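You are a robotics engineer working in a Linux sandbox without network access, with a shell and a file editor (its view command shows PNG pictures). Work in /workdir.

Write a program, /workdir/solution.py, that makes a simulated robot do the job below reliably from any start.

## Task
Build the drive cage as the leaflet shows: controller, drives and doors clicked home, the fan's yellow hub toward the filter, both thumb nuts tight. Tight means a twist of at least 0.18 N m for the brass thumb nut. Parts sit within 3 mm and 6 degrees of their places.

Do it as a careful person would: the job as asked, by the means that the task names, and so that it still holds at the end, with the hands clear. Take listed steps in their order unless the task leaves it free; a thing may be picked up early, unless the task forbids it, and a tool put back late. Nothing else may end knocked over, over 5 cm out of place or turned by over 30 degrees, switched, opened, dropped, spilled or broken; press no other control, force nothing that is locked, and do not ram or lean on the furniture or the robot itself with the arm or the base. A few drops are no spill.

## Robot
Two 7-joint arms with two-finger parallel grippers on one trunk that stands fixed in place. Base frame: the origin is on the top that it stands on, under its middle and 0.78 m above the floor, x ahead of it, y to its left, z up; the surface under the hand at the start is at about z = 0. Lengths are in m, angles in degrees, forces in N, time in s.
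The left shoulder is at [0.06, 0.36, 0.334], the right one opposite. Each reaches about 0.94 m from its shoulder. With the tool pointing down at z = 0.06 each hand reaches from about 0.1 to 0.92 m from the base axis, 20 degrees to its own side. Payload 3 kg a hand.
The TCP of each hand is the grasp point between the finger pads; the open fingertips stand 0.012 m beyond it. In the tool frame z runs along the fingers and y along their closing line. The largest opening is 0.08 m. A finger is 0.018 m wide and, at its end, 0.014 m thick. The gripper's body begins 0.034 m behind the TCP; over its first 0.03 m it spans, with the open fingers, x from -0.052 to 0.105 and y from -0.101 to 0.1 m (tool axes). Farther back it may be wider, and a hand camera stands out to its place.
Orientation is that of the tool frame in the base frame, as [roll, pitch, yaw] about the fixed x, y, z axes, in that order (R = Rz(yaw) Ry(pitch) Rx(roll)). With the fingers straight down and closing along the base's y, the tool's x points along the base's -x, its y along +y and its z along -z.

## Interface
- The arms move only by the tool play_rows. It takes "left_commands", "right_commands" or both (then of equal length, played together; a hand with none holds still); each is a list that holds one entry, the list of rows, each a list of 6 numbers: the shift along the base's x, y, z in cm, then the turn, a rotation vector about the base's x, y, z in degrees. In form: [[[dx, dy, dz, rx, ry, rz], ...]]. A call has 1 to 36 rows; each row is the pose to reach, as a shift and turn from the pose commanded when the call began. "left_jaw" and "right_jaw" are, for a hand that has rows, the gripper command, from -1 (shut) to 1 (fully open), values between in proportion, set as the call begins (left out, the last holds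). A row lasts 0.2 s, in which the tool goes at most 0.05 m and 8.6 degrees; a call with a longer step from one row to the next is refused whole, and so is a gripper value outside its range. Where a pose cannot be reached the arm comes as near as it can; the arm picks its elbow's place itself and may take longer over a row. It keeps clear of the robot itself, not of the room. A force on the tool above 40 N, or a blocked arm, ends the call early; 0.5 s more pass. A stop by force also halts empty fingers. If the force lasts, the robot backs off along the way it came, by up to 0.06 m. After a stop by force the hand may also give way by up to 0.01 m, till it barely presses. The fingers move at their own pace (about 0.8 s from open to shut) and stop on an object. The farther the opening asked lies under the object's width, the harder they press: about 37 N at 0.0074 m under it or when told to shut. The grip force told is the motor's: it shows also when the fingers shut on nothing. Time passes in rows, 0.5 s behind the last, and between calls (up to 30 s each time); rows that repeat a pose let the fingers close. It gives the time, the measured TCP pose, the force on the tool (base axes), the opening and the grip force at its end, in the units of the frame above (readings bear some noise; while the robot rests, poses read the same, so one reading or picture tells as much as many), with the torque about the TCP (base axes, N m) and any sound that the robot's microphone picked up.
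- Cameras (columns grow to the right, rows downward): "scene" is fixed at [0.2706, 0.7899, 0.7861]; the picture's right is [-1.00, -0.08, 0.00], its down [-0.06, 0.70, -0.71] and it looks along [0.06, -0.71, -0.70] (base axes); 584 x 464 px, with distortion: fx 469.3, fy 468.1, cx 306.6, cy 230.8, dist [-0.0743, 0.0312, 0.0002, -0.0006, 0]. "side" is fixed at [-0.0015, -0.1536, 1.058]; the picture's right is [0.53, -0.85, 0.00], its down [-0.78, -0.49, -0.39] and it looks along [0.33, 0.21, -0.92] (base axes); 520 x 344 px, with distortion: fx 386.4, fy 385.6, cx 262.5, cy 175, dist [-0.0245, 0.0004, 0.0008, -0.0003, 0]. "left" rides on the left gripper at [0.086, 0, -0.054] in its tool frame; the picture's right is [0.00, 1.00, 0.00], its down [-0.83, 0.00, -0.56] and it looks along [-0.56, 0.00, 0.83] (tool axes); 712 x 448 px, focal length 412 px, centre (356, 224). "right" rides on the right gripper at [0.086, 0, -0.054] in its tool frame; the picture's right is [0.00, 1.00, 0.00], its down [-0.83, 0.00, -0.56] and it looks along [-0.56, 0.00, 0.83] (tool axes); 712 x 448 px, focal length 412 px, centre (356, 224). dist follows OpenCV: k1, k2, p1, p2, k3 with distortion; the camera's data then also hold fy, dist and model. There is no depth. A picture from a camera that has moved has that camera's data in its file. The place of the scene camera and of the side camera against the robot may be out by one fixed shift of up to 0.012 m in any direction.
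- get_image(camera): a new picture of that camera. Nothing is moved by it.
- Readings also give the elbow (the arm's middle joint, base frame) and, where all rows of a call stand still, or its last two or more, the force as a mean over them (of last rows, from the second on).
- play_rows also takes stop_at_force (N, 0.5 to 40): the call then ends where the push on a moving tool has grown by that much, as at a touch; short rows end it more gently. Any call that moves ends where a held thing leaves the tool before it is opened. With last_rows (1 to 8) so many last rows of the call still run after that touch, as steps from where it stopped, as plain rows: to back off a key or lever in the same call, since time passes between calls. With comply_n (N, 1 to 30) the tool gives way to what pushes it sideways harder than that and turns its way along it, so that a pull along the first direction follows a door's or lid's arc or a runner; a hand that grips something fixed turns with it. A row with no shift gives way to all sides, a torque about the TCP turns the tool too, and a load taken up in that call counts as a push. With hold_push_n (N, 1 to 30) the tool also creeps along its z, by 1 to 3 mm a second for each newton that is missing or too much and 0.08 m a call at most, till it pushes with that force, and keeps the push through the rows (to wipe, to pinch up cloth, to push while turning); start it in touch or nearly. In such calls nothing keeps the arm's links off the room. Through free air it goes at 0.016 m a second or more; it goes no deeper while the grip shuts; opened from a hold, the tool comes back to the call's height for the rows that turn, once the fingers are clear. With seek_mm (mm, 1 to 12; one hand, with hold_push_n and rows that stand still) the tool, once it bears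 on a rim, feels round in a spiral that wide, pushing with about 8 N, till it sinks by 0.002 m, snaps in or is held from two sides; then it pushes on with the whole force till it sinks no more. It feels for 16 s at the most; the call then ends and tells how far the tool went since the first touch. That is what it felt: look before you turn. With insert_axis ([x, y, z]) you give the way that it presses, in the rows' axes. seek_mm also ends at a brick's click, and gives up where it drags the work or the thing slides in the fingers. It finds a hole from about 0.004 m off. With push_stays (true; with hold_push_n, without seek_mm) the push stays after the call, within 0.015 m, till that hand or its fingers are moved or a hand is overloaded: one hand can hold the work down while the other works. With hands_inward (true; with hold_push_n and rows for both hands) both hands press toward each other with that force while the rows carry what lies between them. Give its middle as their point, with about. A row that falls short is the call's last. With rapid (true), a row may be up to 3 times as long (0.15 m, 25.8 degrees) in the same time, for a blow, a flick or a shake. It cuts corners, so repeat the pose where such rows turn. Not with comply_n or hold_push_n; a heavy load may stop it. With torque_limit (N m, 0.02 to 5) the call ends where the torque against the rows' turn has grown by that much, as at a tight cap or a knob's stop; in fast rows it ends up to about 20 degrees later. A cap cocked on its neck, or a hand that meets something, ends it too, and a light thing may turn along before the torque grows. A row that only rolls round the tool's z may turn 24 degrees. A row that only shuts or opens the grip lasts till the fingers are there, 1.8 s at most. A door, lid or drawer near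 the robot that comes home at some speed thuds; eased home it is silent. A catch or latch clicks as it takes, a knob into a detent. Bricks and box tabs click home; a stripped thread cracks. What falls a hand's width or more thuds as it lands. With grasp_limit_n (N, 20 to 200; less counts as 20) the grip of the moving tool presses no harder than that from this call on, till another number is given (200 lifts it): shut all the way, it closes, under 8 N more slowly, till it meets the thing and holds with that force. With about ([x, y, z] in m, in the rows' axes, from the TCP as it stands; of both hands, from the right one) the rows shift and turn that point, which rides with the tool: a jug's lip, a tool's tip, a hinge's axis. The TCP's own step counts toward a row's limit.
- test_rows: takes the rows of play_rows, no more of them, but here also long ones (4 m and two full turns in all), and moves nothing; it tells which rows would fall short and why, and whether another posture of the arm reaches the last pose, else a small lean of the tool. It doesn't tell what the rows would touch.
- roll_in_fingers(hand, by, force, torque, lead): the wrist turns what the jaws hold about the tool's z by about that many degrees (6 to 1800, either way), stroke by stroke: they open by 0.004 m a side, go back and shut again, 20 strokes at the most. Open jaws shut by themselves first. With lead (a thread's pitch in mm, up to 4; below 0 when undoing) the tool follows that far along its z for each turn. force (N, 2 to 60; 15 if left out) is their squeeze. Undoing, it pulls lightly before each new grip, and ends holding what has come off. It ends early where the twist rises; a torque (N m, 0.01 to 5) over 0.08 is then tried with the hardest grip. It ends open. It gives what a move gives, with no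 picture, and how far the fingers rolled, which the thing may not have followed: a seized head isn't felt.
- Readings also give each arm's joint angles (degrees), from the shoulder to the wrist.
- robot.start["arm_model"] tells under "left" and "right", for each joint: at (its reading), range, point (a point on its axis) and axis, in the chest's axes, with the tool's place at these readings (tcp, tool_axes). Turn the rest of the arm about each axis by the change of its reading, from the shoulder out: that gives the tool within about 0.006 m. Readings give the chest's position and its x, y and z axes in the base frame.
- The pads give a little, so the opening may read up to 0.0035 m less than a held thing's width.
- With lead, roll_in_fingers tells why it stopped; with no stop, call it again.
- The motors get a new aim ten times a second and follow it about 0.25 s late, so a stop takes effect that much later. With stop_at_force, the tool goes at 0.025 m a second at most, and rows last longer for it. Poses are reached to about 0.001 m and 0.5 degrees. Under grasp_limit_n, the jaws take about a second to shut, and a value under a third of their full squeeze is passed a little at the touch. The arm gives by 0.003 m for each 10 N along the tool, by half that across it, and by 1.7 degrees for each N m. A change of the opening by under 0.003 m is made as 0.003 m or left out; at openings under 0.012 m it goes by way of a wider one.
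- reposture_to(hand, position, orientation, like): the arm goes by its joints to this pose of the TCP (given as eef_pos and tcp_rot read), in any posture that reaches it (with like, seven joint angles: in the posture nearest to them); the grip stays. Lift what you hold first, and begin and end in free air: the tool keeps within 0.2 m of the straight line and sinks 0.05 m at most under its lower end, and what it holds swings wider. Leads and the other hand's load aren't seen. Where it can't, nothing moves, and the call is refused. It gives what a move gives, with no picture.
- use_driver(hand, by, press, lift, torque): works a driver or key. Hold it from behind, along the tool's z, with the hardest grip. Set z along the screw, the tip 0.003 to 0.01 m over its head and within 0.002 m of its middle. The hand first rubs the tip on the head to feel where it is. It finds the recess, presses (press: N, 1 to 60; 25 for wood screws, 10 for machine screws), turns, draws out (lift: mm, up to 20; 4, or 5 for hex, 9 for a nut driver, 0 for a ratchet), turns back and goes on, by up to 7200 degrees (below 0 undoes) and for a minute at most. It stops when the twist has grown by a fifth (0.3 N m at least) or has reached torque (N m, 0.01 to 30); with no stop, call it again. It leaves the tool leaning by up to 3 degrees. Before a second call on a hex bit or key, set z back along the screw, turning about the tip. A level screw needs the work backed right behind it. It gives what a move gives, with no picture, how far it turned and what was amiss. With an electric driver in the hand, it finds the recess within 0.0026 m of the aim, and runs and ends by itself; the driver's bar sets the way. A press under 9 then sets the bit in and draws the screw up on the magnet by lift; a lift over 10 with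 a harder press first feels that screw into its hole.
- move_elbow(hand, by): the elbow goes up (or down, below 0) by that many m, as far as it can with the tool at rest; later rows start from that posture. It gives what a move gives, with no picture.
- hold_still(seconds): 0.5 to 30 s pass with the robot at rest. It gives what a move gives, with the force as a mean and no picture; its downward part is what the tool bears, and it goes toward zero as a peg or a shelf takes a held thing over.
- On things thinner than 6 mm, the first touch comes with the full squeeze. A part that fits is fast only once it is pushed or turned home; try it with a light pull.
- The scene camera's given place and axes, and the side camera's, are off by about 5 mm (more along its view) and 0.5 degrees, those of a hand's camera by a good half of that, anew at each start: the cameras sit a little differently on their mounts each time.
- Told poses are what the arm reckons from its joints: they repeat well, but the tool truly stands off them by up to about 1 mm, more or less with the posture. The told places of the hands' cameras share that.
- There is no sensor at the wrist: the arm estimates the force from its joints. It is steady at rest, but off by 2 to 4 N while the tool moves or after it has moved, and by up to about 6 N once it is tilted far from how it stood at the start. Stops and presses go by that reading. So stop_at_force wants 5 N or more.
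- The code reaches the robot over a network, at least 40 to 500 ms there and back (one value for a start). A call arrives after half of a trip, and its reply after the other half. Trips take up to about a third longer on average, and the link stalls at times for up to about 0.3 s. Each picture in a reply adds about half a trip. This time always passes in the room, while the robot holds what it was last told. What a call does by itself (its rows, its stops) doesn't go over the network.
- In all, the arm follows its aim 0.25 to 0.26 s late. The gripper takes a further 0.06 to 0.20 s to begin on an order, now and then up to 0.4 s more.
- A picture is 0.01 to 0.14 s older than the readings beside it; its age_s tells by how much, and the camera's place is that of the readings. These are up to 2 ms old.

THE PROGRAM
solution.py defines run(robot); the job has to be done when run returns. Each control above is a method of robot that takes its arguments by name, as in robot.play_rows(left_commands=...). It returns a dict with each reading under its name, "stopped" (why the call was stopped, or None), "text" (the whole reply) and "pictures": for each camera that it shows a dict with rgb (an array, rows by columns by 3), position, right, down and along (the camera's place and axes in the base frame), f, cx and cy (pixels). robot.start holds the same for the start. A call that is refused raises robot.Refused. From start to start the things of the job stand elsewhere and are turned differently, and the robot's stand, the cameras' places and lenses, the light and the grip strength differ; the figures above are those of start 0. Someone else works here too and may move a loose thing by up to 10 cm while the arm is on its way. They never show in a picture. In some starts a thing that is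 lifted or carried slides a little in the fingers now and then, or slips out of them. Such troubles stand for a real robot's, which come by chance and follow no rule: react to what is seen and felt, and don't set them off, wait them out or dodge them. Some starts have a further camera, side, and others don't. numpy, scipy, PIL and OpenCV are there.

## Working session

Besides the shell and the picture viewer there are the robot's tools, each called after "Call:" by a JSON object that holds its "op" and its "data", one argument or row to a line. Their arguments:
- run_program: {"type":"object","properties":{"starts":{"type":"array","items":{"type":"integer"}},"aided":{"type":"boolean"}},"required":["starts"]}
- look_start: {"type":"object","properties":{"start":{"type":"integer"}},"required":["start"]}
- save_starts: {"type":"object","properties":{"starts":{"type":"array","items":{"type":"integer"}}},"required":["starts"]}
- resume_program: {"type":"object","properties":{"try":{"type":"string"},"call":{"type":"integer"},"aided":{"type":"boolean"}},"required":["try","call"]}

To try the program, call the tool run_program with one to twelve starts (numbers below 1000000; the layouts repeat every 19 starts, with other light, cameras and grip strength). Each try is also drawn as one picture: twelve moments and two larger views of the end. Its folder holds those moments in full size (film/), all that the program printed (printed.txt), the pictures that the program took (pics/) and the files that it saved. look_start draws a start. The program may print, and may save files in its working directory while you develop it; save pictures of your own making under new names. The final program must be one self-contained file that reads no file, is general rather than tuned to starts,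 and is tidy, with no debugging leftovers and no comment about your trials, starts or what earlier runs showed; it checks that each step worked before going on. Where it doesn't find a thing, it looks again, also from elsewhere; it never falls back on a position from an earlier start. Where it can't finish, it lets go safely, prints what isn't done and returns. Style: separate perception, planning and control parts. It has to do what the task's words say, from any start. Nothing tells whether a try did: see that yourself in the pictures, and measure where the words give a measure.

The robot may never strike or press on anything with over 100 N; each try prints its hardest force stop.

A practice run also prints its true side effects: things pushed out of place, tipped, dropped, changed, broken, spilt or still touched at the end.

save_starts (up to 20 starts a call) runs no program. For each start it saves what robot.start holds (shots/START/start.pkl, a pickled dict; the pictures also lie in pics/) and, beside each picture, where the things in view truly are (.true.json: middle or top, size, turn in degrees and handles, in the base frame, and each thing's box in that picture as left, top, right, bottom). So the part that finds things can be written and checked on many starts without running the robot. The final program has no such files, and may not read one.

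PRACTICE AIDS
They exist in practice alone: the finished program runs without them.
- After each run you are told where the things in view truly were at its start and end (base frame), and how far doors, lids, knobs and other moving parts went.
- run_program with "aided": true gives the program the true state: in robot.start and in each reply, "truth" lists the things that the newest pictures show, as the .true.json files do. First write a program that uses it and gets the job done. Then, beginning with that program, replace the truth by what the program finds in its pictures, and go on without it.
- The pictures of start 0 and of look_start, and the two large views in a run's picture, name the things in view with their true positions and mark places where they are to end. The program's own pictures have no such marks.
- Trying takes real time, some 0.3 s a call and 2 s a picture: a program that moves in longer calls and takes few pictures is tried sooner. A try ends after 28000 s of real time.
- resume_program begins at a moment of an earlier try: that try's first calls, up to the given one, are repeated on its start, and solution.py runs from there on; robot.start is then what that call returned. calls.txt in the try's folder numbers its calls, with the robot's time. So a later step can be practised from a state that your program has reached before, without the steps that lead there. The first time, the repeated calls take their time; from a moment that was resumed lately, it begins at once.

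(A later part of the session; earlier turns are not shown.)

```bash
cd /workdir; cat src/c_edges.py src/d_search.py
```

```text
# ======================================================================================
# Perception
# ======================================================================================

def table_colour(rgb):
    """The raw colour of the grey that fills most of a picture."""
    pixels = np.asarray(rgb, float)[::4, ::4].reshape(-1, 3)
    level = pixels.mean(1)
    neutral = pixels[(np.ptp(pixels, axis=1) < 0.3 * level) & (level > 0.6 * np.median(level))]
    return np.median(neutral if len(neutral) > 200 else pixels, axis=0)


class Picture:
    """A hand camera's picture, with the pose and opening of the hand that took it. `hands` are the bodies
    (shape, pose) of both hands at that time, and `robot` the corners of all boxes of the robot that hide the view."""

    def __init__(self, data, hand, tool, gap, hands=(), robot=()):
        self.hand, self.tool, self.gap, self.hands, self.robot = hand, tool, gap, list(hands), list(robot)
        self.focal, self.centre = data["f"], np.array([data["cx"], data["cy"]]) - 0.5
        self.rgb = cv2.GaussianBlur(np.asarray(data["rgb"], np.float32), (0, 0), 0.6)
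        self.size = np.array(self.rgb.shape[1::-1])

    def balance(self, grey):
        """Makes `grey`, the table's colour in this camera, show as TABLE_GREY, and evens out the arms' shadows."""
        rgb = self.rgb * np.float32(TABLE_GREY / grey)
        small = cv2.resize(rgb, None, fx=1 / 8, fy=1 / 8, interpolation=cv2.INTER_AREA)
        level = small.mean(2)
        plain = ((np.ptp(small, axis=2) < 0.12 * level) & (level > 55) & (level < 165)).astype(np.float32)
        light, share = (cv2.GaussianBlur(w, (0, 0), 5) + 0.05 for w in (plain * level / TABLE_GREY, plain))
        self.rgb = rgb / cv2.resize(light / share, rgb.shape[1::-1])[..., None]

    def project(self, points):
        """Pixels of points in the camera's frame."""
        return self.focal * points[..., :2] / np.maximum(points[..., 2:], 1e-4) + self.centre

    def rays(self, pixels):
        flat = (np.asarray(pixels, float) - self.centre) / self.focal
        return unit(np.concatenate([flat, np.ones(flat.shape[:-1] + (1,))], -1))

    def shows(self, pixels, border=0):
        return np.all((pixels >= border) & (pixels <= self.size - 1 - border), axis=-1)


class Sight:
    """A picture with its camera's pose, the way up and the other bodies (shape, pose), all in one frame."""

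    def __init__(self, picture, camera, others=(), up=(0.0, 0.0, 1.0)):
        self.picture, self.camera, self.others, self.up = picture, camera, list(others), np.array(up)

    def render(self, bodies, pixels):
        """Distance, body, solid and expected colour at each pixel; what hits no body shows the table."""
        rays = self.picture.rays(pixels) @ self.camera[:3, :3].T
        depth, body, solid = np.full(len(rays), np.inf), np.full(len(rays), -1), np.full(len(rays), -1)
        colour = np.full((len(rays), 3), TABLE_GREY)
        for index, (shape, pose) in enumerate(bodies):
            origin, local = carry(inverse(pose), self.camera[:3, 3]), rays @ pose[:3, :3]
            to_centre = shape.centre - origin
            near = np.flatnonzero(to_centre @ to_centre - np.maximum(local @ to_centre, 0) ** 2 <= shape.radius ** 2)
            if not len(near):
                continue
            distance, which, normal = shape.cast(origin, local[near])
            hit = distance < depth[near]
            upward = normal[hit] @ (self.up @ pose[:3, :3])
            palette = np.array([COLOURS[s.colour] for s in shape.solids], float)
            colour[near[hit]] = palette[which[hit]] * (0.5 + 0.5 * np.clip(upward, -0.2, 1))[:, None]
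            depth[near[hit]], body[near[hit]], solid[near[hit]] = distance[hit], index, which[hit]
        return depth, body, solid, colour


class Outline:
    """The edges of a shape that should show in a sight, each with the step in colour to look for."""

    LEAST_STEP = 26.0

    def __init__(self, shape, pose, sight):
        self.sight = sight
        picture, to_camera = sight.picture, inverse(sight.camera) @ pose
        eye = inverse(to_camera)[:3, 3]
        view = unit(shape.points - eye)
        facing_a, facing_b = (np.sum(side * view, 1) < 0 for side in (shape.side_a, shape.side_b))
        outward = unit(np.cross(shape.tangents, view))
        outward *= np.sign(np.sum(outward * (shape.side_a + shape.side_b), 1))[:, None]
        rounding = shape.bevels[:, None] * (outward - shape.side_a - shape.side_b)
        contour = facing_a != facing_b
        points = shape.points + np.where(contour[:, None], rounding, 0)
        local = carry(to_camera, points)
        ids = np.flatnonzero((contour | (facing_a & facing_b & (shape.bevels < 0.4 * MM))) & (local[:, 2] > 0.02)
                             & (np.abs(np.sum(view * shape.tangents, 1)) < 0.97)
                             & picture.shows(picture.project(local), 4))
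        sharp = carry(to_camera, shape.points[ids])
        pixels = picture.project(sharp)
        along = unit(picture.project(sharp + 1e-4 * shape.tangents[ids] @ to_camera[:3, :3].T) - pixels)
        across = along[:, ::-1] * [1, -1]
        depth, body, solid, colour = (
            a.reshape((4, len(ids)) + a.shape[1:]) for a in sight.render(
                [(shape, pose)] + sight.others, np.vstack([pixels + k * across for k in (-1.6, -0.05, 0.05, 1.6)])))
        distance = np.linalg.norm(sharp, axis=1)
        own = (body == 0) & (solid == shape.owners[ids]) & (np.abs(depth - distance) < 2 * MM)
        hidden = ((body != 0) & (depth < distance - 2 * MM)).any(0)
        step = colour[3] - colour[0]
        strength = np.linalg.norm(step, axis=1)
        keep = (own[1] | own[2]) & ~hidden & (strength > self.LEAST_STEP) & (
            np.sum((colour[2] - colour[1]) * step, 1) > 0.5 * strength ** 2)
        self.ids, self.points, self.across = ids[keep], points[ids[keep]], across[keep]
        self.direction, self.strength = unit(step[keep]).astype(np.float32), strength[keep]
        self.colours = np.array([s.colour for s in shape.solids])[shape.owners[self.ids]]
        edges = shape.owners[self.ids] * 10000 + shape.faces[self.ids] @ [100, 1]
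        _, edge, counts = np.unique(edges, return_inverse=True, return_counts=True)
        self.share = 1 / np.maximum(1, counts[edge] / 4)  # points of one edge share its errors
        self.found = self.weight = None

    def pixels(self, pose):
        return self.sight.picture.project(carry(inverse(self.sight.camera) @ pose, self.points))

    def search(self, pose, radius):
        """Finds each edge point in the picture, within `radius` pixels across the edge."""
        pixels = self.pixels(pose)
        self.found, self.weight = pixels, np.zeros(len(pixels))
        if not len(pixels):
            return
        offsets = np.arange(-radius - 1.5, radius + 1.51, 0.5)
        line = pixels[:, None] + offsets[:, None] * self.across[:, None]
        profile = 0
        for k in (-1.5, 0, 1.5):
            at = (line + k * self.across[:, None, ::-1] * [1, -1]).astype(np.float32)
            profile = profile + cv2.remap(self.sight.picture.rgb, at[..., 0], at[..., 1], cv2.INTER_CUBIC,
                                          borderMode=cv2.BORDER_REPLICATE) / 3
        level = np.einsum("nsc,nc->ns", profile, self.direction)
        slope = level[:, 4:] - level[:, :-4]
        left, middle, right = slope[:, :-2], slope[:, 1:-1], slope[:, 2:]
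        places = offsets[3:-3]
        merit = np.minimum(middle / self.strength[:, None], 0.6) * np.exp(-0.5 * (places / radius) ** 2)
        merit[(middle < left) | (middle <= right) | (middle < 7)] = 0
        rows, best = np.arange(len(pixels)), merit.argmax(1)
        a, b, c = left[rows, best], middle[rows, best], right[rows, best]
        offset = places[best] + 0.25 * np.clip((c - a) / np.maximum(2 * b - a - c, 1e-6), -1, 1)
        self.found = pixels + offset[:, None] * self.across
        self.weight = np.where(merit[rows, best] > 0, np.clip(b / 30, 0, 1) ** 2, 0)

    def misses(self, pose):
        return np.sum((self.found - self.pixels(pose)) * self.across, 1)

    def equations(self, pose, scale):
        """Misses in pixels, their robust weights, the points, and how a shift of a point changes its miss."""
        world, camera = carry(pose, self.points), self.sight.camera
        local = carry(inverse(camera), world)
        depth = np.maximum(local[:, 2:], 1e-3)
        pull = np.c_[self.across, -np.sum(self.across * local[:, :2], 1) / depth[:, 0]] * self.sight.picture.focal / depth
        miss = self.misses(pose)
        weight = self.weight * self.share / (1 + (miss / scale) ** 2) ** 2 / max(0.5, scale / 2) ** 2
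        return miss, weight, world, pull @ camera[:3, :3].T

    def matched(self, pose, within=1.2):
        return (self.weight > 0) & (np.abs(self.misses(pose)) < within)


class Fit:
    """A fitted pose, the number of edge points that the pictures bear out, and their share: each colour counts."""

    def __init__(self, pose, outlines):
        self.pose, self.outlines = pose, outlines
        matched = np.concatenate([o.matched(pose) for o in outlines])
        colours = np.concatenate([o.colours for o in outlines])
        weights = np.minimum(1, np.concatenate([o.strength for o in outlines]) / 80) ** 2
        totals = np.array([(weights * (colours == c)).sum() for c in np.unique(colours)])
        shares = np.array([(weights * matched * (colours == c)).sum() for c in np.unique(colours)]) / totals
        self.count = int(matched.sum())
        self.support = float(np.average(shares, weights=np.sqrt(totals))) if len(totals) else 0.0


def fit_pose(shape, pose, sights, slack, radii=(6, 3, 2), axes=np.eye(3)):
    """Fits a pose to the sights' edges. `slack` is how far it may be off: three shifts in mm and three turns
    in degrees, along `axes`."""
    prior, both = pose, np.kron(np.eye(2), axes)
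    stiffness = both @ np.diag(1 / np.r_[np.array(slack[:3]) * MM, np.radians(slack[3:])] ** 2) @ both.T
    outlines = []
    for radius in radii:
        outlines = [Outline(shape, pose, sight) for sight in sights]
        for outline in outlines:
            outline.search(pose, radius)
        for scale in (radius, radius / 2, radius / 2, radius / 2.5):
            information = stiffness.copy()
            drive = stiffness @ np.r_[prior[:3, 3] - pose[:3, 3], rotation_vector(prior[:3, :3] @ pose[:3, :3].T)]
            for outline in outlines:
                miss, weight, world, pull = outline.equations(pose, scale)
                rows = np.c_[pull, np.cross(world - pose[:3, 3], pull)]
                information += rows.T @ (rows * weight[:, None])
                drive += rows.T @ (miss * weight)
            step = np.linalg.solve(information, drive)
            pose = frame(pose[:3, 3] + step[:3], twist(step)[:3, :3] @ pose[:3, :3])
    return Fit(pose, outlines)


def fit_mount(mount, told, fingers, sights=(), cage=np.eye(4), radii=(5, 3, 2, 2)):
    """Fits where a camera sits on its hand, from a picture of the fingers and from sights of the cage.
    Returns the mount and the cage's pose."""
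    stiffness = np.diag(1 / np.r_[[4 * MM] * 3, np.radians([0.4] * 3), [0.1, 0.1, 1.0 * MM],
                                  np.radians([0.15, 0.15, 30])] ** 2)
    level = shift(*cage[:2, 3]) @ turn("z", heading(cage))
    for radius in radii:
        own = Outline(fingers_shape(fingers.gap), np.eye(4), Sight(fingers, mount, up=(0, 0, -1)))
        views = [Outline(CAGE, cage, Sight(s.picture, s.picture.tool @ mount, s.others)) for s in sights]
        for outline in [own] + views:
            outline.search(np.eye(4) if outline is own else cage, radius)
        for scale in (radius, radius / 2, radius / 2, radius / 2.5):
            information = stiffness.copy()
            drive = stiffness @ np.concatenate([
                np.r_[a[:3, 3] - b[:3, 3], rotation_vector(a[:3, :3] @ b[:3, :3].T)]
                for a, b in ((told, mount), (level, cage))])
            for outline in [own] + views:
                on_cage = outline is not own
                tool = outline.sight.picture.tool if on_cage else np.eye(4)
                outline.sight.camera = tool @ mount
                miss, weight, world, pull = outline.equations(cage if on_cage else np.eye(4), scale)
                lever = np.cross(world - outline.sight.camera[:3, 3], pull)
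                rows = np.c_[-pull @ tool[:3, :3], -lever @ tool[:3, :3],
                             on_cage * np.c_[pull, np.cross(world - cage[:3, 3], pull)]]
                weight = weight * (0.03 if on_cage else 1.0)  # the arm's own errors enter the cage's views
                information += rows.T @ (rows * weight[:, None])
                drive += rows.T @ (miss * weight)
            step = np.linalg.solve(information, drive)
            mount, cage = (frame(T[:3, 3] + s[:3], twist(s)[:3, :3] @ T[:3, :3])
                           for T, s in ((mount, step[:6]), (cage, step[6:])))
    return mount, cage


# --- Searching the table. Each colour of the shapes belongs to a tint that can be told apart in a picture.

TINTS = ("black", "dark", "green", "red", "gold", "white", "blue", "orange", "cream", "table")
TINT_OF = {"black": "black", "slate": "dark", "green": "green", "red": "red", "yellow": "gold",
           "brass": "gold", "white": "white", "blue": "blue", "orange": "orange", "tan": "cream", "paper": "cream"}


def ramp(values, low, high):
    return np.clip((values - low) / (high - low), 0, 1)


def tint_maps(rgb):
    """For each pixel and tint, how well they agree: 0 to 255."""
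    hue, saturation, value = cv2.split(cv2.cvtColor(np.maximum(rgb, 1), cv2.COLOR_RGB2HSV))

    def band(centre, half, least_saturation, least_value):
        return (ramp(np.abs((hue - centre + 180) % 360 - 180), half + 6, half) * ramp(value, least_value - 12, least_value)
                * ramp(saturation, 0.6 * least_saturation, least_saturation))

    maps = {"green": band(132, 24, 0.4, 48), "red": band(0, 9, 0.42, 45), "gold": band(48, 12, 0.42, 55),
            "blue": band(216, 9, 0.52, 60), "orange": band(21, 8, 0.55, 70),
            "white": ramp(value, 125, 160) * ramp(saturation, 0.35, 0.22),
            "cream": np.maximum(band(32, 18, 0.1, 80), ramp(value, 145, 170)) * ramp(saturation, 0.45, 0.35),
            "table": ramp(saturation, 0.16, 0.08) * ramp(value, 45, 65)}
    dull = 1 - np.max([maps[t] for t in ("green", "red", "gold", "blue")], 0)
    maps["black"], maps["dark"] = dull * ramp(value, 72, 52), dull * ramp(value, 90, 70)
    return np.stack([(255 * maps[t]).astype(np.uint8) for t in TINTS], -1)


class Scan:
    """A sight in the base frame prepared for searching: its tints, and how far it sees past known things.
    What is dark beyond the table's extent is the floor."""

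    def __init__(self, sight, extent):
        self.sight, picture = sight, sight.picture
        self.to_camera = inverse(sight.camera)
        self.maps = tint_maps(picture.rgb)
        rays = picture.rays(np.stack(np.meshgrid(*map(np.arange, picture.size)), -1)[::4, ::4]) @ sight.camera[:3, :3].T
        ground = sight.camera[:2, 3] + rays[..., :2] * sight.camera[2, 3] / np.maximum(-rays[..., 2:], 1e-3)
        on_table = np.all(np.abs(ground - np.mean(extent, 1)) < np.ptp(extent, axis=1) / 2 + 0.01, -1).astype(np.uint8)
        for tint in ("black", "dark"):
            self.maps[..., TINTS.index(tint)] *= cv2.resize(on_table, picture.size, interpolation=cv2.INTER_NEAREST)
        hidden = np.zeros(picture.rgb.shape[:2], np.uint8)
        for corners in picture.robot:
            local = carry(self.to_camera, corners)
            if local[:, 2].min() > 0.005:
                cv2.fillConvexPoly(hidden, cv2.convexHull(picture.project(local).astype(np.int32)), 1)
        self.reach = np.where(cv2.dilate(hidden, np.ones((11, 11), np.uint8)) > 0, 0, 9).astype(np.float16)

    def explain(self, shape, pose):
        """Takes a known body into account: nothing is looked for in it or behind it."""
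        picture = self.sight.picture
        corners = picture.project(carry(self.to_camera @ pose, shape.corners))
        low, high = (np.clip(c, 0, picture.size).astype(int) for c in (corners.min(0) - 4, corners.max(0) + 4))
        if (high - low).min() < 4:
            return
        pixels = np.stack(np.meshgrid(np.arange(low[0], high[0], 2), np.arange(low[1], high[1], 2)), -1)
        depth = self.sight.render([(shape, pose)], pixels.reshape(-1, 2))[0].reshape(pixels.shape[:2])
        depth = cv2.erode(np.minimum(depth - 8 * MM, 9).astype(np.float32), np.ones((3, 3), np.uint8))
        patch = self.reach[low[1]:high[1], low[0]:high[0]]
        patch[:] = np.minimum(patch, depth.repeat(2, 0).repeat(2, 1)[:patch.shape[0], :patch.shape[1]])

    def tint(self, at, index):
        """How well the pixels at some rows and columns agree with a tint: 0 to 1."""
        return self.maps[(*at, index)] / 255

    def read(self, points):
        """The rows and columns of points in the picture, and whether it shows them."""
        picture, local = self.sight.picture, carry(self.to_camera, points)
        pixels = picture.project(local)
        column, row = np.moveaxis(np.rint(np.clip(pixels, 0, picture.size - 1)).astype(int), -1, 0)
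        seen = picture.shows(pixels) & (local[..., 2] > 0.03) & (np.linalg.norm(local, axis=-1) < self.reach[row, column])
        return (row, column), seen


class Stance:
    """One way in which a part can rest, with sample points of how it then looks from each direction.
    Its pose is given by x, y, the height of what it stands on, and its heading."""

    STEP, SIDE, SAMPLES = 0.22, 9, 30

    def __init__(self, kind, rotation, mark_mm, mark_tint, yaws=360):
        self.kind, self.shape, self.yaws = kind, SHAPES[kind], yaws
        heights = carry(rotation, self.shape.corners)[:, 2]
        self.pose, self.top = shift(z=-heights.min()) @ rotation, np.ptp(heights)
        self.tilt = tilt_of(rotation)
        self.steady = self.tilt > 0 or kind in ("fan", "bar", "nut")  # the others topple easily when upright
        self.mark, self.mark_tint = carry(self.pose, np.array(mark_mm) * MM), TINTS.index(mark_tint)
        self.solid_tints = np.array([TINTS.index(TINT_OF[s.colour]) if s.colour in TINT_OF else -1
                                     for s in self.shape.solids] + [-1])
        self.groups = [t for t in np.unique(self.solid_tints) if t >= 0] + [-1]  # the last group lies outside
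        count = (self.SIDE ** 2, len(self.groups) * self.SAMPLES)
        self.points, self.tints, self.weights = np.zeros(count + (3,)), np.zeros(count, int), np.zeros(count)
        self.ready = np.zeros(count[0], bool)

    def placed(self, x, y, z, yaw):
        return shift(x, y, z) @ turn("z", yaw) @ self.pose

    def sample(self, key):
        """Samples each tint of the part, and the surroundings, as they show from one direction."""
        flat = (np.array(divmod(key, self.SIDE)) - self.SIDE // 2) * self.STEP
        toward = unit(np.r_[flat, np.sqrt(max(0.1, 1 - flat @ flat))])
        centre, corners = carry(self.pose, self.shape.centre), carry(self.pose, self.shape.corners)
        u = unit(np.cross([0, 1, 0], toward))
        v, pitch = np.cross(toward, u), max(0.8 * MM, self.shape.radius / 70)
        a, b = np.meshgrid(*[np.arange(w.min() - 7 * pitch, w.max() + 7 * pitch, pitch)
                             for w in ((corners - centre) @ u, (corners - centre) @ v)])
        eye = centre + toward
        rays = unit(centre + a[..., None] * u + b[..., None] * v - eye)
        depth, which, normal = self.shape.cast(carry(inverse(self.pose), eye), rays.reshape(-1, 3) @ self.pose[:3, :3])
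        depth, which, upward = (w.reshape(a.shape) for w in (depth, which, normal @ self.pose[2, :3]))
        away, nearest = ndimage.distance_transform_edt(which < 0, return_indices=True)
        points, tints = eye + rays * depth[tuple(nearest)][..., None], self.solid_tints[which[tuple(nearest)]]
        exposed = np.exp((points[..., 2] - self.top) / (0.03 if self.top < 0.2 else 1.0))  # low points may be hidden
        exposed *= np.where(which < 0, 1, 0.1 + 0.9 * np.clip(upward, 0, 1))  # and sides lie in the shade
        for g, tint in enumerate(self.groups):
            inside = (which >= 0) & (tints == tint)
            where = inside if tint >= 0 else (away > 2) & (away < 6) & (tints >= 0)
            area = np.cumsum(exposed[where]) * pitch ** 2
            if len(area):
                picks = np.searchsorted(area, (np.arange(self.SAMPLES) * 0.618 + 0.3) % 1 * area[-1])
                part = slice(g * self.SAMPLES, (g + 1) * self.SAMPLES)
                self.points[key, part], self.tints[key, part] = points[where][picks], tints[where][picks]
                self.weights[key, part] = min(1.0, area[-1] / (60 * MM ** 2))
        self.ready[key] = True

    def scores(self, places, scans):
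        """How well the scans bear out the part at each place (rows of x, y, z, yaw): 0 to 1."""
        spin = np.exp(1j * np.radians(places[:, 3]))
        shape = (len(places), len(self.groups))
        agreed, weighed, framed = np.zeros(shape), np.zeros(shape), np.zeros(shape)
        for scan in scans:
            middle = places[:, :3] + [0, 0, self.top / 2]
            near = np.flatnonzero(scan.sight.picture.shows(scan.sight.picture.project(carry(scan.to_camera, middle)),
                                                           -self.shape.radius * 1200))
            toward = unit(scan.sight.camera[:3, 3] - middle[near])
            flat = (toward[:, 0] + 1j * toward[:, 1]) / spin[near] / self.STEP
            row, column = (np.clip(np.rint(w) + self.SIDE // 2, 0, self.SIDE - 1).astype(int) for w in (flat.real, flat.imag))
            keys = row * self.SIDE + column
            for key in np.unique(keys[~self.ready[keys]]):
                self.sample(key)
            points = self.points[keys]
            turned = (points[..., 0] + 1j * points[..., 1]) * spin[near, None]
            at, seen = scan.read(np.stack([turned.real, turned.imag, points[..., 2]], -1) + places[near, None, :3])
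            values, table = scan.tint(at, self.tints[keys]), scan.tint(at, TINTS.index("table"))
            values[:, -self.SAMPLES:] = ((1 - values) * (0.4 + 0.6 * table))[:, -self.SAMPLES:]
            seen &= (scan.reach[at] > 8) | (self.tints[keys] != TINTS.index("dark"))  # that may be what lies behind
            weights = (seen * self.weights[keys]).reshape(len(near), len(self.groups), self.SAMPLES)
            agreed[near] += (values.reshape(weights.shape) * weights).mean(2)
            weighed[near] += weights.mean(2)
            framed[near] += ((seen | (scan.reach[at] > 0) & (scan.reach[at] < 8)) * self.weights[keys]).reshape(weights.shape).mean(2)
        counts, open_share = np.minimum(1, weighed / 0.25), weighed.sum(1) / np.maximum(framed.sum(1), 1e-3)
        needed = [self.groups.index(self.mark_tint), -1]
        counts[:, needed], weighed[:, needed] = 1.5, np.maximum(weighed[:, needed], 0.5)
        fits = np.log(0.05 + 0.95 * agreed / np.maximum(weighed, 1e-3))
        plainly_seen = np.sqrt(np.minimum(1, 2 * open_share)) if TINTS[self.mark_tint] == "dark" else 1
        return np.exp((counts * fits).sum(1) / counts.sum(1)) * plainly_seen

    def seeds(self, scans, region, base, occupied):
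        """Free points in the region (x and y ranges) where the scans show the part's mark at its height."""
        spacing = 0.004 if self.shape.radius < 0.2 else 0.02
        x, y = np.meshgrid(*[np.arange(low, high, spacing) for low, high in region])
        points = np.stack([x, y, np.full(x.shape, self.mark[2] + base)], -1)
        share, views = np.zeros(x.shape), np.zeros(x.shape)
        for scan in scans:
            at, seen = scan.read(points)
            seen &= (scan.reach[at] > 8) | (TINTS[self.mark_tint] != "dark")
            share, views = share + seen * scan.tint(at, self.mark_tint), views + seen
        share = cv2.GaussianBlur(share / np.maximum(views, 1), (0, 0), 0.7)
        merit = share - 0.9 * cv2.GaussianBlur(share, (0, 0), 6)
        ridges = merit >= np.minimum(ndimage.maximum_filter(merit, (1, 3)), ndimage.maximum_filter(merit, (3, 1)))
        points = points[ridges & (share > 0.2)][np.argsort(-merit[ridges & (share > 0.2)])[:3000]]
        probes = Boxes(points, np.tile(np.eye(3), (len(points), 1, 1)), np.zeros(points.shape))
        return points[probes.clearances(occupied, far=0.002) > -2 * MM][:500]

    def search(self, scans, region, base, occupied, count):
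        """The best places in the region, each as (score, pose)."""
        marks = self.seeds(scans, region, base, occupied)
        yaws = np.arange(0, self.yaws, 12.0 if self.shape.radius < 0.1 else 5.0)
        back = np.exp(1j * np.radians(yaws)) * (self.mark[0] + 1j * self.mark[1])
        places = np.stack(np.broadcast_arrays(marks[:, :1] - back.real, marks[:, 1:2] - back.imag, base, yaws), -1)
        places = places.reshape(-1, 4)
        scores = np.concatenate([self.scores(places[i:i + 1500], scans) for i in range(0, len(places), 1500)] or [[]])
        likely = np.argsort(-scores)[:2000]
        if len(likely):
            gaps = HULLS[self.kind].at([self.placed(*place) for place in places[likely]]).clearances(occupied, far=0.0)
            places, scores = places[likely], scores[likely] * (gaps.reshape(len(likely), -1).min(1) > -6 * MM)
        found, random = [], np.random.default_rng(0)
        while len(found) < count and scores.max(initial=0) > 0.2:
            best = places[scores.argmax()]
            scores[(np.linalg.norm(places[:, :2] - best[:2], axis=1) < 0.012 + self.shape.radius / 10)
                   & (np.abs((places[:, 3] - best[3] + self.yaws / 2) % self.yaws - self.yaws / 2) < 40)] = 0
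            size, stride = 1.0, max(3 * MM, self.shape.radius / 15)
            while size > 0.15:
                trials = best + size * random.normal(size=(50, 4)) * [stride, stride, 2 * MM * (self.top < 0.04), 4]
                trials[0], trials[:, 2] = best, np.clip(trials[:, 2], 0, 0.02)
                merits = self.scores(trials, scans)
                best, size = trials[merits.argmax()], size * (1.0 if merits.max() > merits[0] + 0.01 else 0.6)
            found.append((merits.max(), self.placed(*best)))
        return found


def lying(kind, mark_mm, mark_tint, tilts, yaws=360):
    return [Stance(kind, turn("y", tilt), mark_mm, mark_tint, yaws) for tilt in tilts]


STANCES = {
    "cage": lying("cage", (-76, -33, 127), "red", (0,)),
    "leaflet": lying("leaflet", (180, -80, 25), "cream", (0,)),
    "controller": lying("controller", (-3.2, 27, 50), "red", (0, 90, -90)),
    "drive": lying("drive", (0, -22, 49), "green", (0, 90, -90)),
    "fan": lying("fan", (0, 0, 33), "dark", (0, 90, -90)),
    "filter": lying("filter", (0, -17, 61), "white", (0, 90, -90)),
    "door": lying("door", (0, -18, 8), "blue", (90, -90, 35, -35, 115, -115, 0)),
    "bar": lying("bar", (0, 0, 4), "orange", (0,), yaws=180),
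    "nut": lying("nut", (8, 0, 5), "gold", (0,), yaws=12),
}
```

```bash
cd /workdir; cat src/e_scene.py src/e_view.py
```

```text
# --- What is known of the table.

def hull_boxes(kind):
    """The room that a thing takes up."""
    if kind == "cage":
        walls = [wall for s in (-1, 1) for wall in ((pm(106), (30.8 * s, 40.2 * s), (0, RIM)),
                                                    ((93 * s, 106 * s), pm(40), (0, RIM)))]
        return Boxes.spanning((pm(106), pm(40.2), (0, 100)), (pm(124), pm(52), (0, 13)), *walls, *[
            span for x, y in STUDS for span in (((x - 6.5, x + 6.5), (y - 9, y + 9), (RIM, POST_TOP)),
                                                ((x - 3, x + 3), (y - 3, y + 3), (RIM, STUD_TOP)))])
    if kind == "leaflet":
        return (Boxes.spanning((pm(212), (-30, 4), (0, 303))).at(shift(y=-0.093) @ turn("x", -28.4) @ turn("z", 180))
                + Boxes.spanning((pm(212), (-40, 100), (0, 90)), (pm(212), (20, 100), (90, 200))))
    return Boxes.around(SHAPES[kind])


HULLS = {kind: hull_boxes(kind) for kind in SHAPES}
MAST = Boxes.spanning((pm(52), pm(52), (0, 52)), ((-85, 80), pm(28), (48, 95)), (pm(25), pm(25), (95, 900)))


LEAST_MERIT = 0.16


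class Thing:
    """Something on the table. `place` is set once it sits in the cage."""

    def __init__(self, kind, pose, merit=1.0):
        self.kind, self.shape, self.pose, self.merit, self.place = kind, SHAPES[kind], pose, merit, None
        self.facing_known = self.tight = False
        self.tries, self.doubts = [], 0  # the grasps that failed on it, and the troubles since it was picked

    def boxes(self):
        return HULLS[self.kind].at(self.pose)


def refine(kind, pose, sights, radii=(6, 3, 2)):
    """Fits the pose of something that rests on the table."""
    if kind in ("cage", "leaflet") or kind.endswith("rest"):
        return fit_pose(SHAPES[kind], pose, sights, (15, 15, 0.3, 0.1, 0.1, 5), radii=(3 * radii[0], 2 * radii[0]) + radii
                        if kind != "cage" else radii)
    lean = 2.5 if kind in ("door", "nut") else 1
    return fit_pose(SHAPES[kind], pose, sights, (6, 6, 3, lean, lean, 6), radii=radii)


def table_extent(scans, middle, limits):
    """The x and y ranges of the table around a point of it: as far as the scans show its grey."""
    axes = [np.arange(low, high, 0.005) for low, high in limits]
    x, y = np.meshgrid(*axes, indexing="ij")
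    grey, gold, known = np.zeros(x.shape), np.zeros(x.shape), np.zeros(x.shape, bool)
    for scan in scans:
        at, seen = scan.read(np.stack([x, y, np.zeros(x.shape)], -1))
        grey = np.maximum(grey, seen * scan.tint(at, TINTS.index("table")))
        gold, known = np.maximum(gold, seen * scan.tint(at, TINTS.index("gold"))), known | seen
    extent = []
    for axis, band in ((0, np.abs(y - middle[1]) < 0.4), (1, np.abs(x - middle[0]) < 0.25)):
        count = (known & band).sum(1 - axis)
        fence = (axis == 1) & ((gold * band).sum(1 - axis) > 0.18 * count)
        off = (count > 20) & (((grey * band).sum(1 - axis) < 0.35 * count) | fence)
        edges, (low, high) = axes[axis][off], limits[axis]
        extent.append((edges[edges < middle[axis] - 0.2].max(initial=low) + 0.025,
                       edges[edges > middle[axis] + 0.2].min(initial=high) - 0.025))
    return extent


def sights_of(point, scans):
    """The sights of the few nearest scans that show a point."""
    showing = [scan.sight for scan in scans if scan.sight.picture.shows(
        scan.sight.picture.project(carry(scan.to_camera, point)), -20)]
    return sorted(showing, key=lambda sight: np.linalg.norm(sight.camera[:3, 3] - point))[:6] or [scans[0].sight]


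def find(kind, scans, region, occupied, count=1):
    """The best matches for a kind of thing in a region, each as (merit, pose). None lies in `occupied` room."""
    base, shape, candidates = 0.0 if kind in ("cage", "leaflet") else 0.008, SHAPES[kind], []
    more = {"fan": 20, "filter": 8}.get(kind, 3)  # these have no telling colour
    for index, stance in enumerate(STANCES[kind]):
        usual = index == 0 or kind == "door"
        candidates += [(score * (1.0 if usual else 0.85), pose)
                       for score, pose in stance.search(scans, region, base, occupied, count + (more if usual else 1))
                       if HULLS[kind].at(pose).clearance(occupied) > -5 * MM]
    fitted, found = [], []
    for score, pose in sorted(candidates, key=lambda c: -c[0])[:4 + more + 5 * count]:
        sights = sights_of(carry(pose, shape.centre), scans)
        fit = refine(kind, pose, sights)
        if 0.3 < fit.support < 0.7 and shape.radius < 0.1:
            fit = max([fit] + [refine(kind, swivelled(pose, yaw), sights) for yaw in (-8, 8)], key=lambda f: f.support)
        fitted.append((score * fit.support * fit.count / (fit.count + 0.12 * len(shape.points)), fit.pose))
    for merit, pose in sorted(fitted, key=lambda c: -c[0]):
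        if len(found) < count and merit > LEAST_MERIT and HULLS[kind].at(pose).clearance(occupied) > -3 * MM:
            found.append((merit, pose))
            occupied = occupied + HULLS[kind].grown(6 if kind == "drive" else 0).at(pose)
    return found


def turned_round(thing):
    """The pose in which a plate has the same outline but faces the other way."""
    return thing.pose @ shift(x=2 * thing.shape.solids[0].centre[0]) @ turn("z", 180)


def colour_evidence(shape, pose, rival, sights):
    """How many pixels speak for a pose by their hue, and how many for its rival."""
    def chroma(rgb):
        level = rgb.mean(1, keepdims=True)
        return (rgb - level) / (level + 8)

    votes = []
    for sight in sights:
        picture = sight.picture
        corners = picture.project(carry(inverse(sight.camera) @ pose, shape.corners))
        low, high = (np.clip(c, 0, picture.size).astype(int) for c in (corners.min(0), corners.max(0)))
        pixels = np.stack(np.meshgrid(np.arange(low[0], high[0], 2), np.arange(low[1], high[1], 2)), -1).reshape(-1, 2)
        (_, body, _, ours), (_, rival_body, _, theirs) = (sight.render([(shape, p)] + sight.others, pixels)
                                                          for p in (pose, rival))
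        ours, theirs, seen = chroma(ours), chroma(theirs), chroma(picture.rgb[pixels[:, 1], pixels[:, 0]])
        telling = (body == 0) & (rival_body == 0) & (np.linalg.norm(ours - theirs, axis=1) > 0.4)
        votes += list(np.sum((seen - 0.4 * (ours + theirs)) * (ours - theirs), 1)[telling] > 0)
    return sum(votes), len(votes) - sum(votes)


class Scene:
    """The things on the table, as far as they have been seen."""

    def __init__(self):
        self.things, self.lost = [], []
        self.extent = ((-0.05, 0.85), (-0.72, 0.75))
        self.surveyed = False

    def of_kind(self, kind):
        return [thing for thing in self.things if thing.kind == kind]

    @property
    def cage(self):
        return self.of_kind("cage")[0]

    def parts(self):
        return [thing for thing in self.things if thing.kind not in ("cage", "leaflet") and not thing.kind.endswith("rest")]

    def occupant(self, place):
        return next((thing for thing in self.things if thing.place is place), None)

    def lose(self, thing):
        self.things.remove(thing)
        self.lost.append(thing)

    def solid_room(self, without=()):
        """The room that no other part can be in."""
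        return sum((t.boxes() for t in self.things if t not in without and not t.kind.endswith("rest")), MAST.grown(-10))

    def boxes(self, without=()):
        """All that an arm must keep clear of. What lies beyond the table's edges is unknown, and so is the
        table itself before it has been surveyed."""
        (_, far), (right, left) = np.array(self.extent) / MM
        right = min(right - 150, -560) if self.surveyed else -560
        room = Boxes.spanning((pm(2000), pm(2000), (-200, -0.6 if self.surveyed else 170)),
                              (pm(2000), (right - 500, right), pm(2000)), (pm(2000), (left + 150, 2000), (0, 200)),
                              ((far + 60, 2000), pm(2000), (0, 500)))
        if not self.of_kind("leaflet"):
            room = room + Boxes.spanning(((520, 1000), pm(2000), (0, 270)))
        return sum((thing.boxes() for thing in self.things if thing not in without), room + MAST)


class Vision:
    """Keeps the scene up to date from pictures."""

    def __init__(self, scene):
        self.scene = scene
        self.mounts, self.told, self.greys, self.fingers = {}, {}, {}, {}

    def sight(self, picture, without=()):
        bodies = [(thing.shape, thing.pose) for thing in self.scene.things if thing not in without]
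        return Sight(picture, picture.tool @ self.mounts[picture.hand], bodies + picture.hands)

    def scans(self, pictures, without=()):
        scans = [Scan(self.sight(picture, without), self.scene.extent) for picture in pictures]
        for thing in self.scene.things:
            if thing not in without:
                self.explain(scans, thing)
        return scans

    @staticmethod
    def explain(scans, thing):
        if not thing.kind.endswith("rest"):
            for scan in scans:
                scan.explain(thing.shape, thing.pose)

    def learn_camera(self, hand, told, pictures):
        """Takes a camera's colour cast from raw pictures of the table, and its place on the hand from the fingers,
        which alone stay sharp in the mean of the pictures."""
        self.greys[hand] = np.median([table_colour(picture.rgb) for picture in pictures], axis=0)
        for picture in pictures:
            picture.balance(self.greys[hand])
        self.told[hand], self.fingers[hand] = told, copy.copy(pictures[0])
        self.fingers[hand].rgb = np.mean([picture.rgb for picture in pictures], axis=0)
        self.mounts[hand] = fit_mount(told, told, self.fingers[hand], radii=(26, 18, 10, 6, 3, 2))[0]

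    def calibrate(self, pictures):
        """Refines the cameras' places and the cage's from pictures of the cage from different sides."""
        cage, poses = self.scene.cage, []
        for hand in self.mounts:
            sights = [self.sight(picture, [cage]) for picture in pictures if picture.hand == hand]
            self.mounts[hand], pose = fit_mount(self.mounts[hand], self.told[hand], self.fingers[hand], sights, cage.pose,
                                                (6, 4, 3, 2, 2))
            log("mount", hand, inverse(self.told[hand]) @ self.mounts[hand], "cage", pose)  #D
            poses.append(pose)
        cage.pose = blend(*poses, [0.5])[0]

    def discover(self, scans, kind, count, region=None):
        """Adds up to `count` things of a kind to the scene; returns them."""
        found = []
        while len(found) < count:
            matches = find(kind, scans, region or self.scene.extent, self.scene.solid_room(), count - len(found))
            for merit, pose in matches:
                if merit > 0.7 * matches[0][0]:
                    found.append(Thing(kind, pose, merit))
                    if kind in ("controller", "fan"):
                        self.faces_right_way(found[-1], [scan.sight.picture for scan in scans])
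                    self.scene.things.append(found[-1])
                    self.explain(scans, found[-1])
                    for scan in scans:
                        scan.sight.others.append((found[-1].shape, found[-1].pose))
            if not matches:
                break
        return found

    def polish(self, thing, pictures):
        """Fits a thing again once its neighbours are known; its merit becomes how well the pictures bear it out."""
        fit = refine(thing.kind, thing.pose, [self.sight(picture, [thing]) for picture in pictures], (4, 2, 2))
        thing.pose, thing.merit = fit.pose, fit.support * min(1.0, fit.count / (0.4 * len(thing.shape.points)))

    def find_rests(self, pictures):
        """Adds the rests that the parts stand on."""
        for kind, (name, (x, y)) in RESTS.items():
            if self.of_use(kind) and not self.scene.of_kind(name):
                pose, sights = self.scene.of_kind(kind)[0].pose, [self.sight(picture) for picture in pictures]
                fit = max((refine(name, shift(*pose[:2, 3]) @ turn("z", heading(pose) + flip) @ shift(x * MM, y * MM), sights)
                           for flip in (0, 180)), key=lambda f: f.support)
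                if fit.support > 0.4:
                    self.scene.things.append(Thing(name, fit.pose, fit.support))

    def of_use(self, kind):
        return any(thing.place is None for thing in self.scene.of_kind(kind))

    def track(self, thing, pictures):
        """Fits a loose thing anew in close pictures. Returns whether it is still there."""
        sights = [self.sight(picture, [thing]) for picture in pictures]
        fit = refine(thing.kind, thing.pose, sights, (8, 4, 3, 2))
        for dx, dy, yaw in ((0, 0, 0), (4, 0, 0), (-4, 0, 0), (0, 4, 0), (0, -4, 0), (0, 0, 8), (0, 0, -8)):
            if fit.support < 0.7:
                other = refine(thing.kind, shift(dx * MM, dy * MM) @ swivelled(thing.pose, yaw), sights, (14, 8, 4, 3, 2))
                fit = other if other.support > fit.support + 0.08 else fit
        fit = self.seated(thing.kind, fit, sights)
        log("track", thing.kind, fit.support, fit.count, inverse(thing.pose) @ fit.pose)  #D
        if fit.support < 0.55 or fit.count < 25:
            return False
        thing.pose = fit.pose
        return True

    @staticmethod
    def seated(kind, fit, sights):
        """The fit with the part in exactly one of its stances on the table or a rest, if it nearly is."""
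        for stance, base in itertools.product(STANCES[kind], (0.0, 0.008, 0.015)):
            level = fit.pose @ inverse(stance.pose)
            if level[2, 2] > np.cos(np.radians(5)) and abs(fit.pose[2, 3] - stance.pose[2, 3] - base) < 2.5 * MM:
                pose = stance.placed(*fit.pose[:2, 3], base, heading(level))
                exact = fit_pose(SHAPES[kind], pose, sights, (4, 4, 0.15, 0.4, 0.4, 4), (4, 2, 2))
                if exact.support > fit.support - 0.08:
                    return exact
        return fit

    def faces_right_way(self, thing, pictures):
        """Settles which way a plate faces. Returns False where the pictures don't tell."""
        rival = turned_round(thing)
        pro, contra = colour_evidence(thing.shape, thing.pose, rival, [self.sight(p, [thing]) for p in pictures])
        log("facing", thing.kind, pro, contra)  #D
        if max(pro, contra) < 25 + 2.5 * min(pro, contra):
            return False
        if contra > pro:
            thing.pose = rival
        return True

    def anchored(self, picture, without=()):
        """A sight whose camera pose is corrected by where the cage shows in it."""
        cage = self.scene.cage
        fit = fit_pose(CAGE, cage.pose, [self.sight(picture, [cage])], (0.6, 0.6, 0.6, 0.12, 0.12, 0.12), (4, 2))
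        sight = self.sight(picture, without)
        if fit.count > 40:
            sight.camera = cage.pose @ inverse(fit.pose) @ sight.camera
        log(" anchor", picture.hand, fit.support, fit.count, inverse(cage.pose) @ fit.pose)  #D
        return sight

    def rise_in_place(self, thing, pictures):
        """How far over its seat the pictures show a part in its place; None if they don't show it there."""
        sights, best = [self.anchored(picture, [thing]) for picture in pictures], None
        for rise in np.arange(0, thing.place.entry + 0.004, 0.006):
            fit = fit_pose(thing.shape, shift(z=rise) @ thing.pose, sights, (1, 1, 4, 1, 1.5, 1), (8, 4, 2))
            if fit.count > 40 and fit.support > (best.support + 0.03 if best else 0.62):
                best = fit
                if fit.support > 0.8:
                    break
        log(" check", best and (best.support, best.count), best and inverse(thing.pose) @ best.pose)  #D
        return best and best.pose[2, 3] - thing.pose[2, 3]

    @staticmethod
    def held_pose(thing, tool, sights):
        """The fit of a held part, which may have slid or turned between the pads."""
        slack, axes = (5, 0.7, 5, 0.8, 8, 0.8), tool[:3, :3]
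        fit = fit_pose(thing.shape, thing.pose, sights, slack, (10, 5, 3, 2), axes)
        for dx, dz, angle in itertools.product((0, -8, 8), (0, 8, 16), (0, -12, 12)):
            if fit.support > 0.75:
                break
            guess = tool @ shift(dx * MM, 0, dz * MM) @ turn("y", angle) @ inverse(tool) @ thing.pose
            other = fit_pose(thing.shape, guess, sights, slack, (20, 10, 5, 3, 2), axes)
            if other.support > fit.support + 0.05 and other.count > 0.5 * fit.count:
                fit = other
        return fit
```

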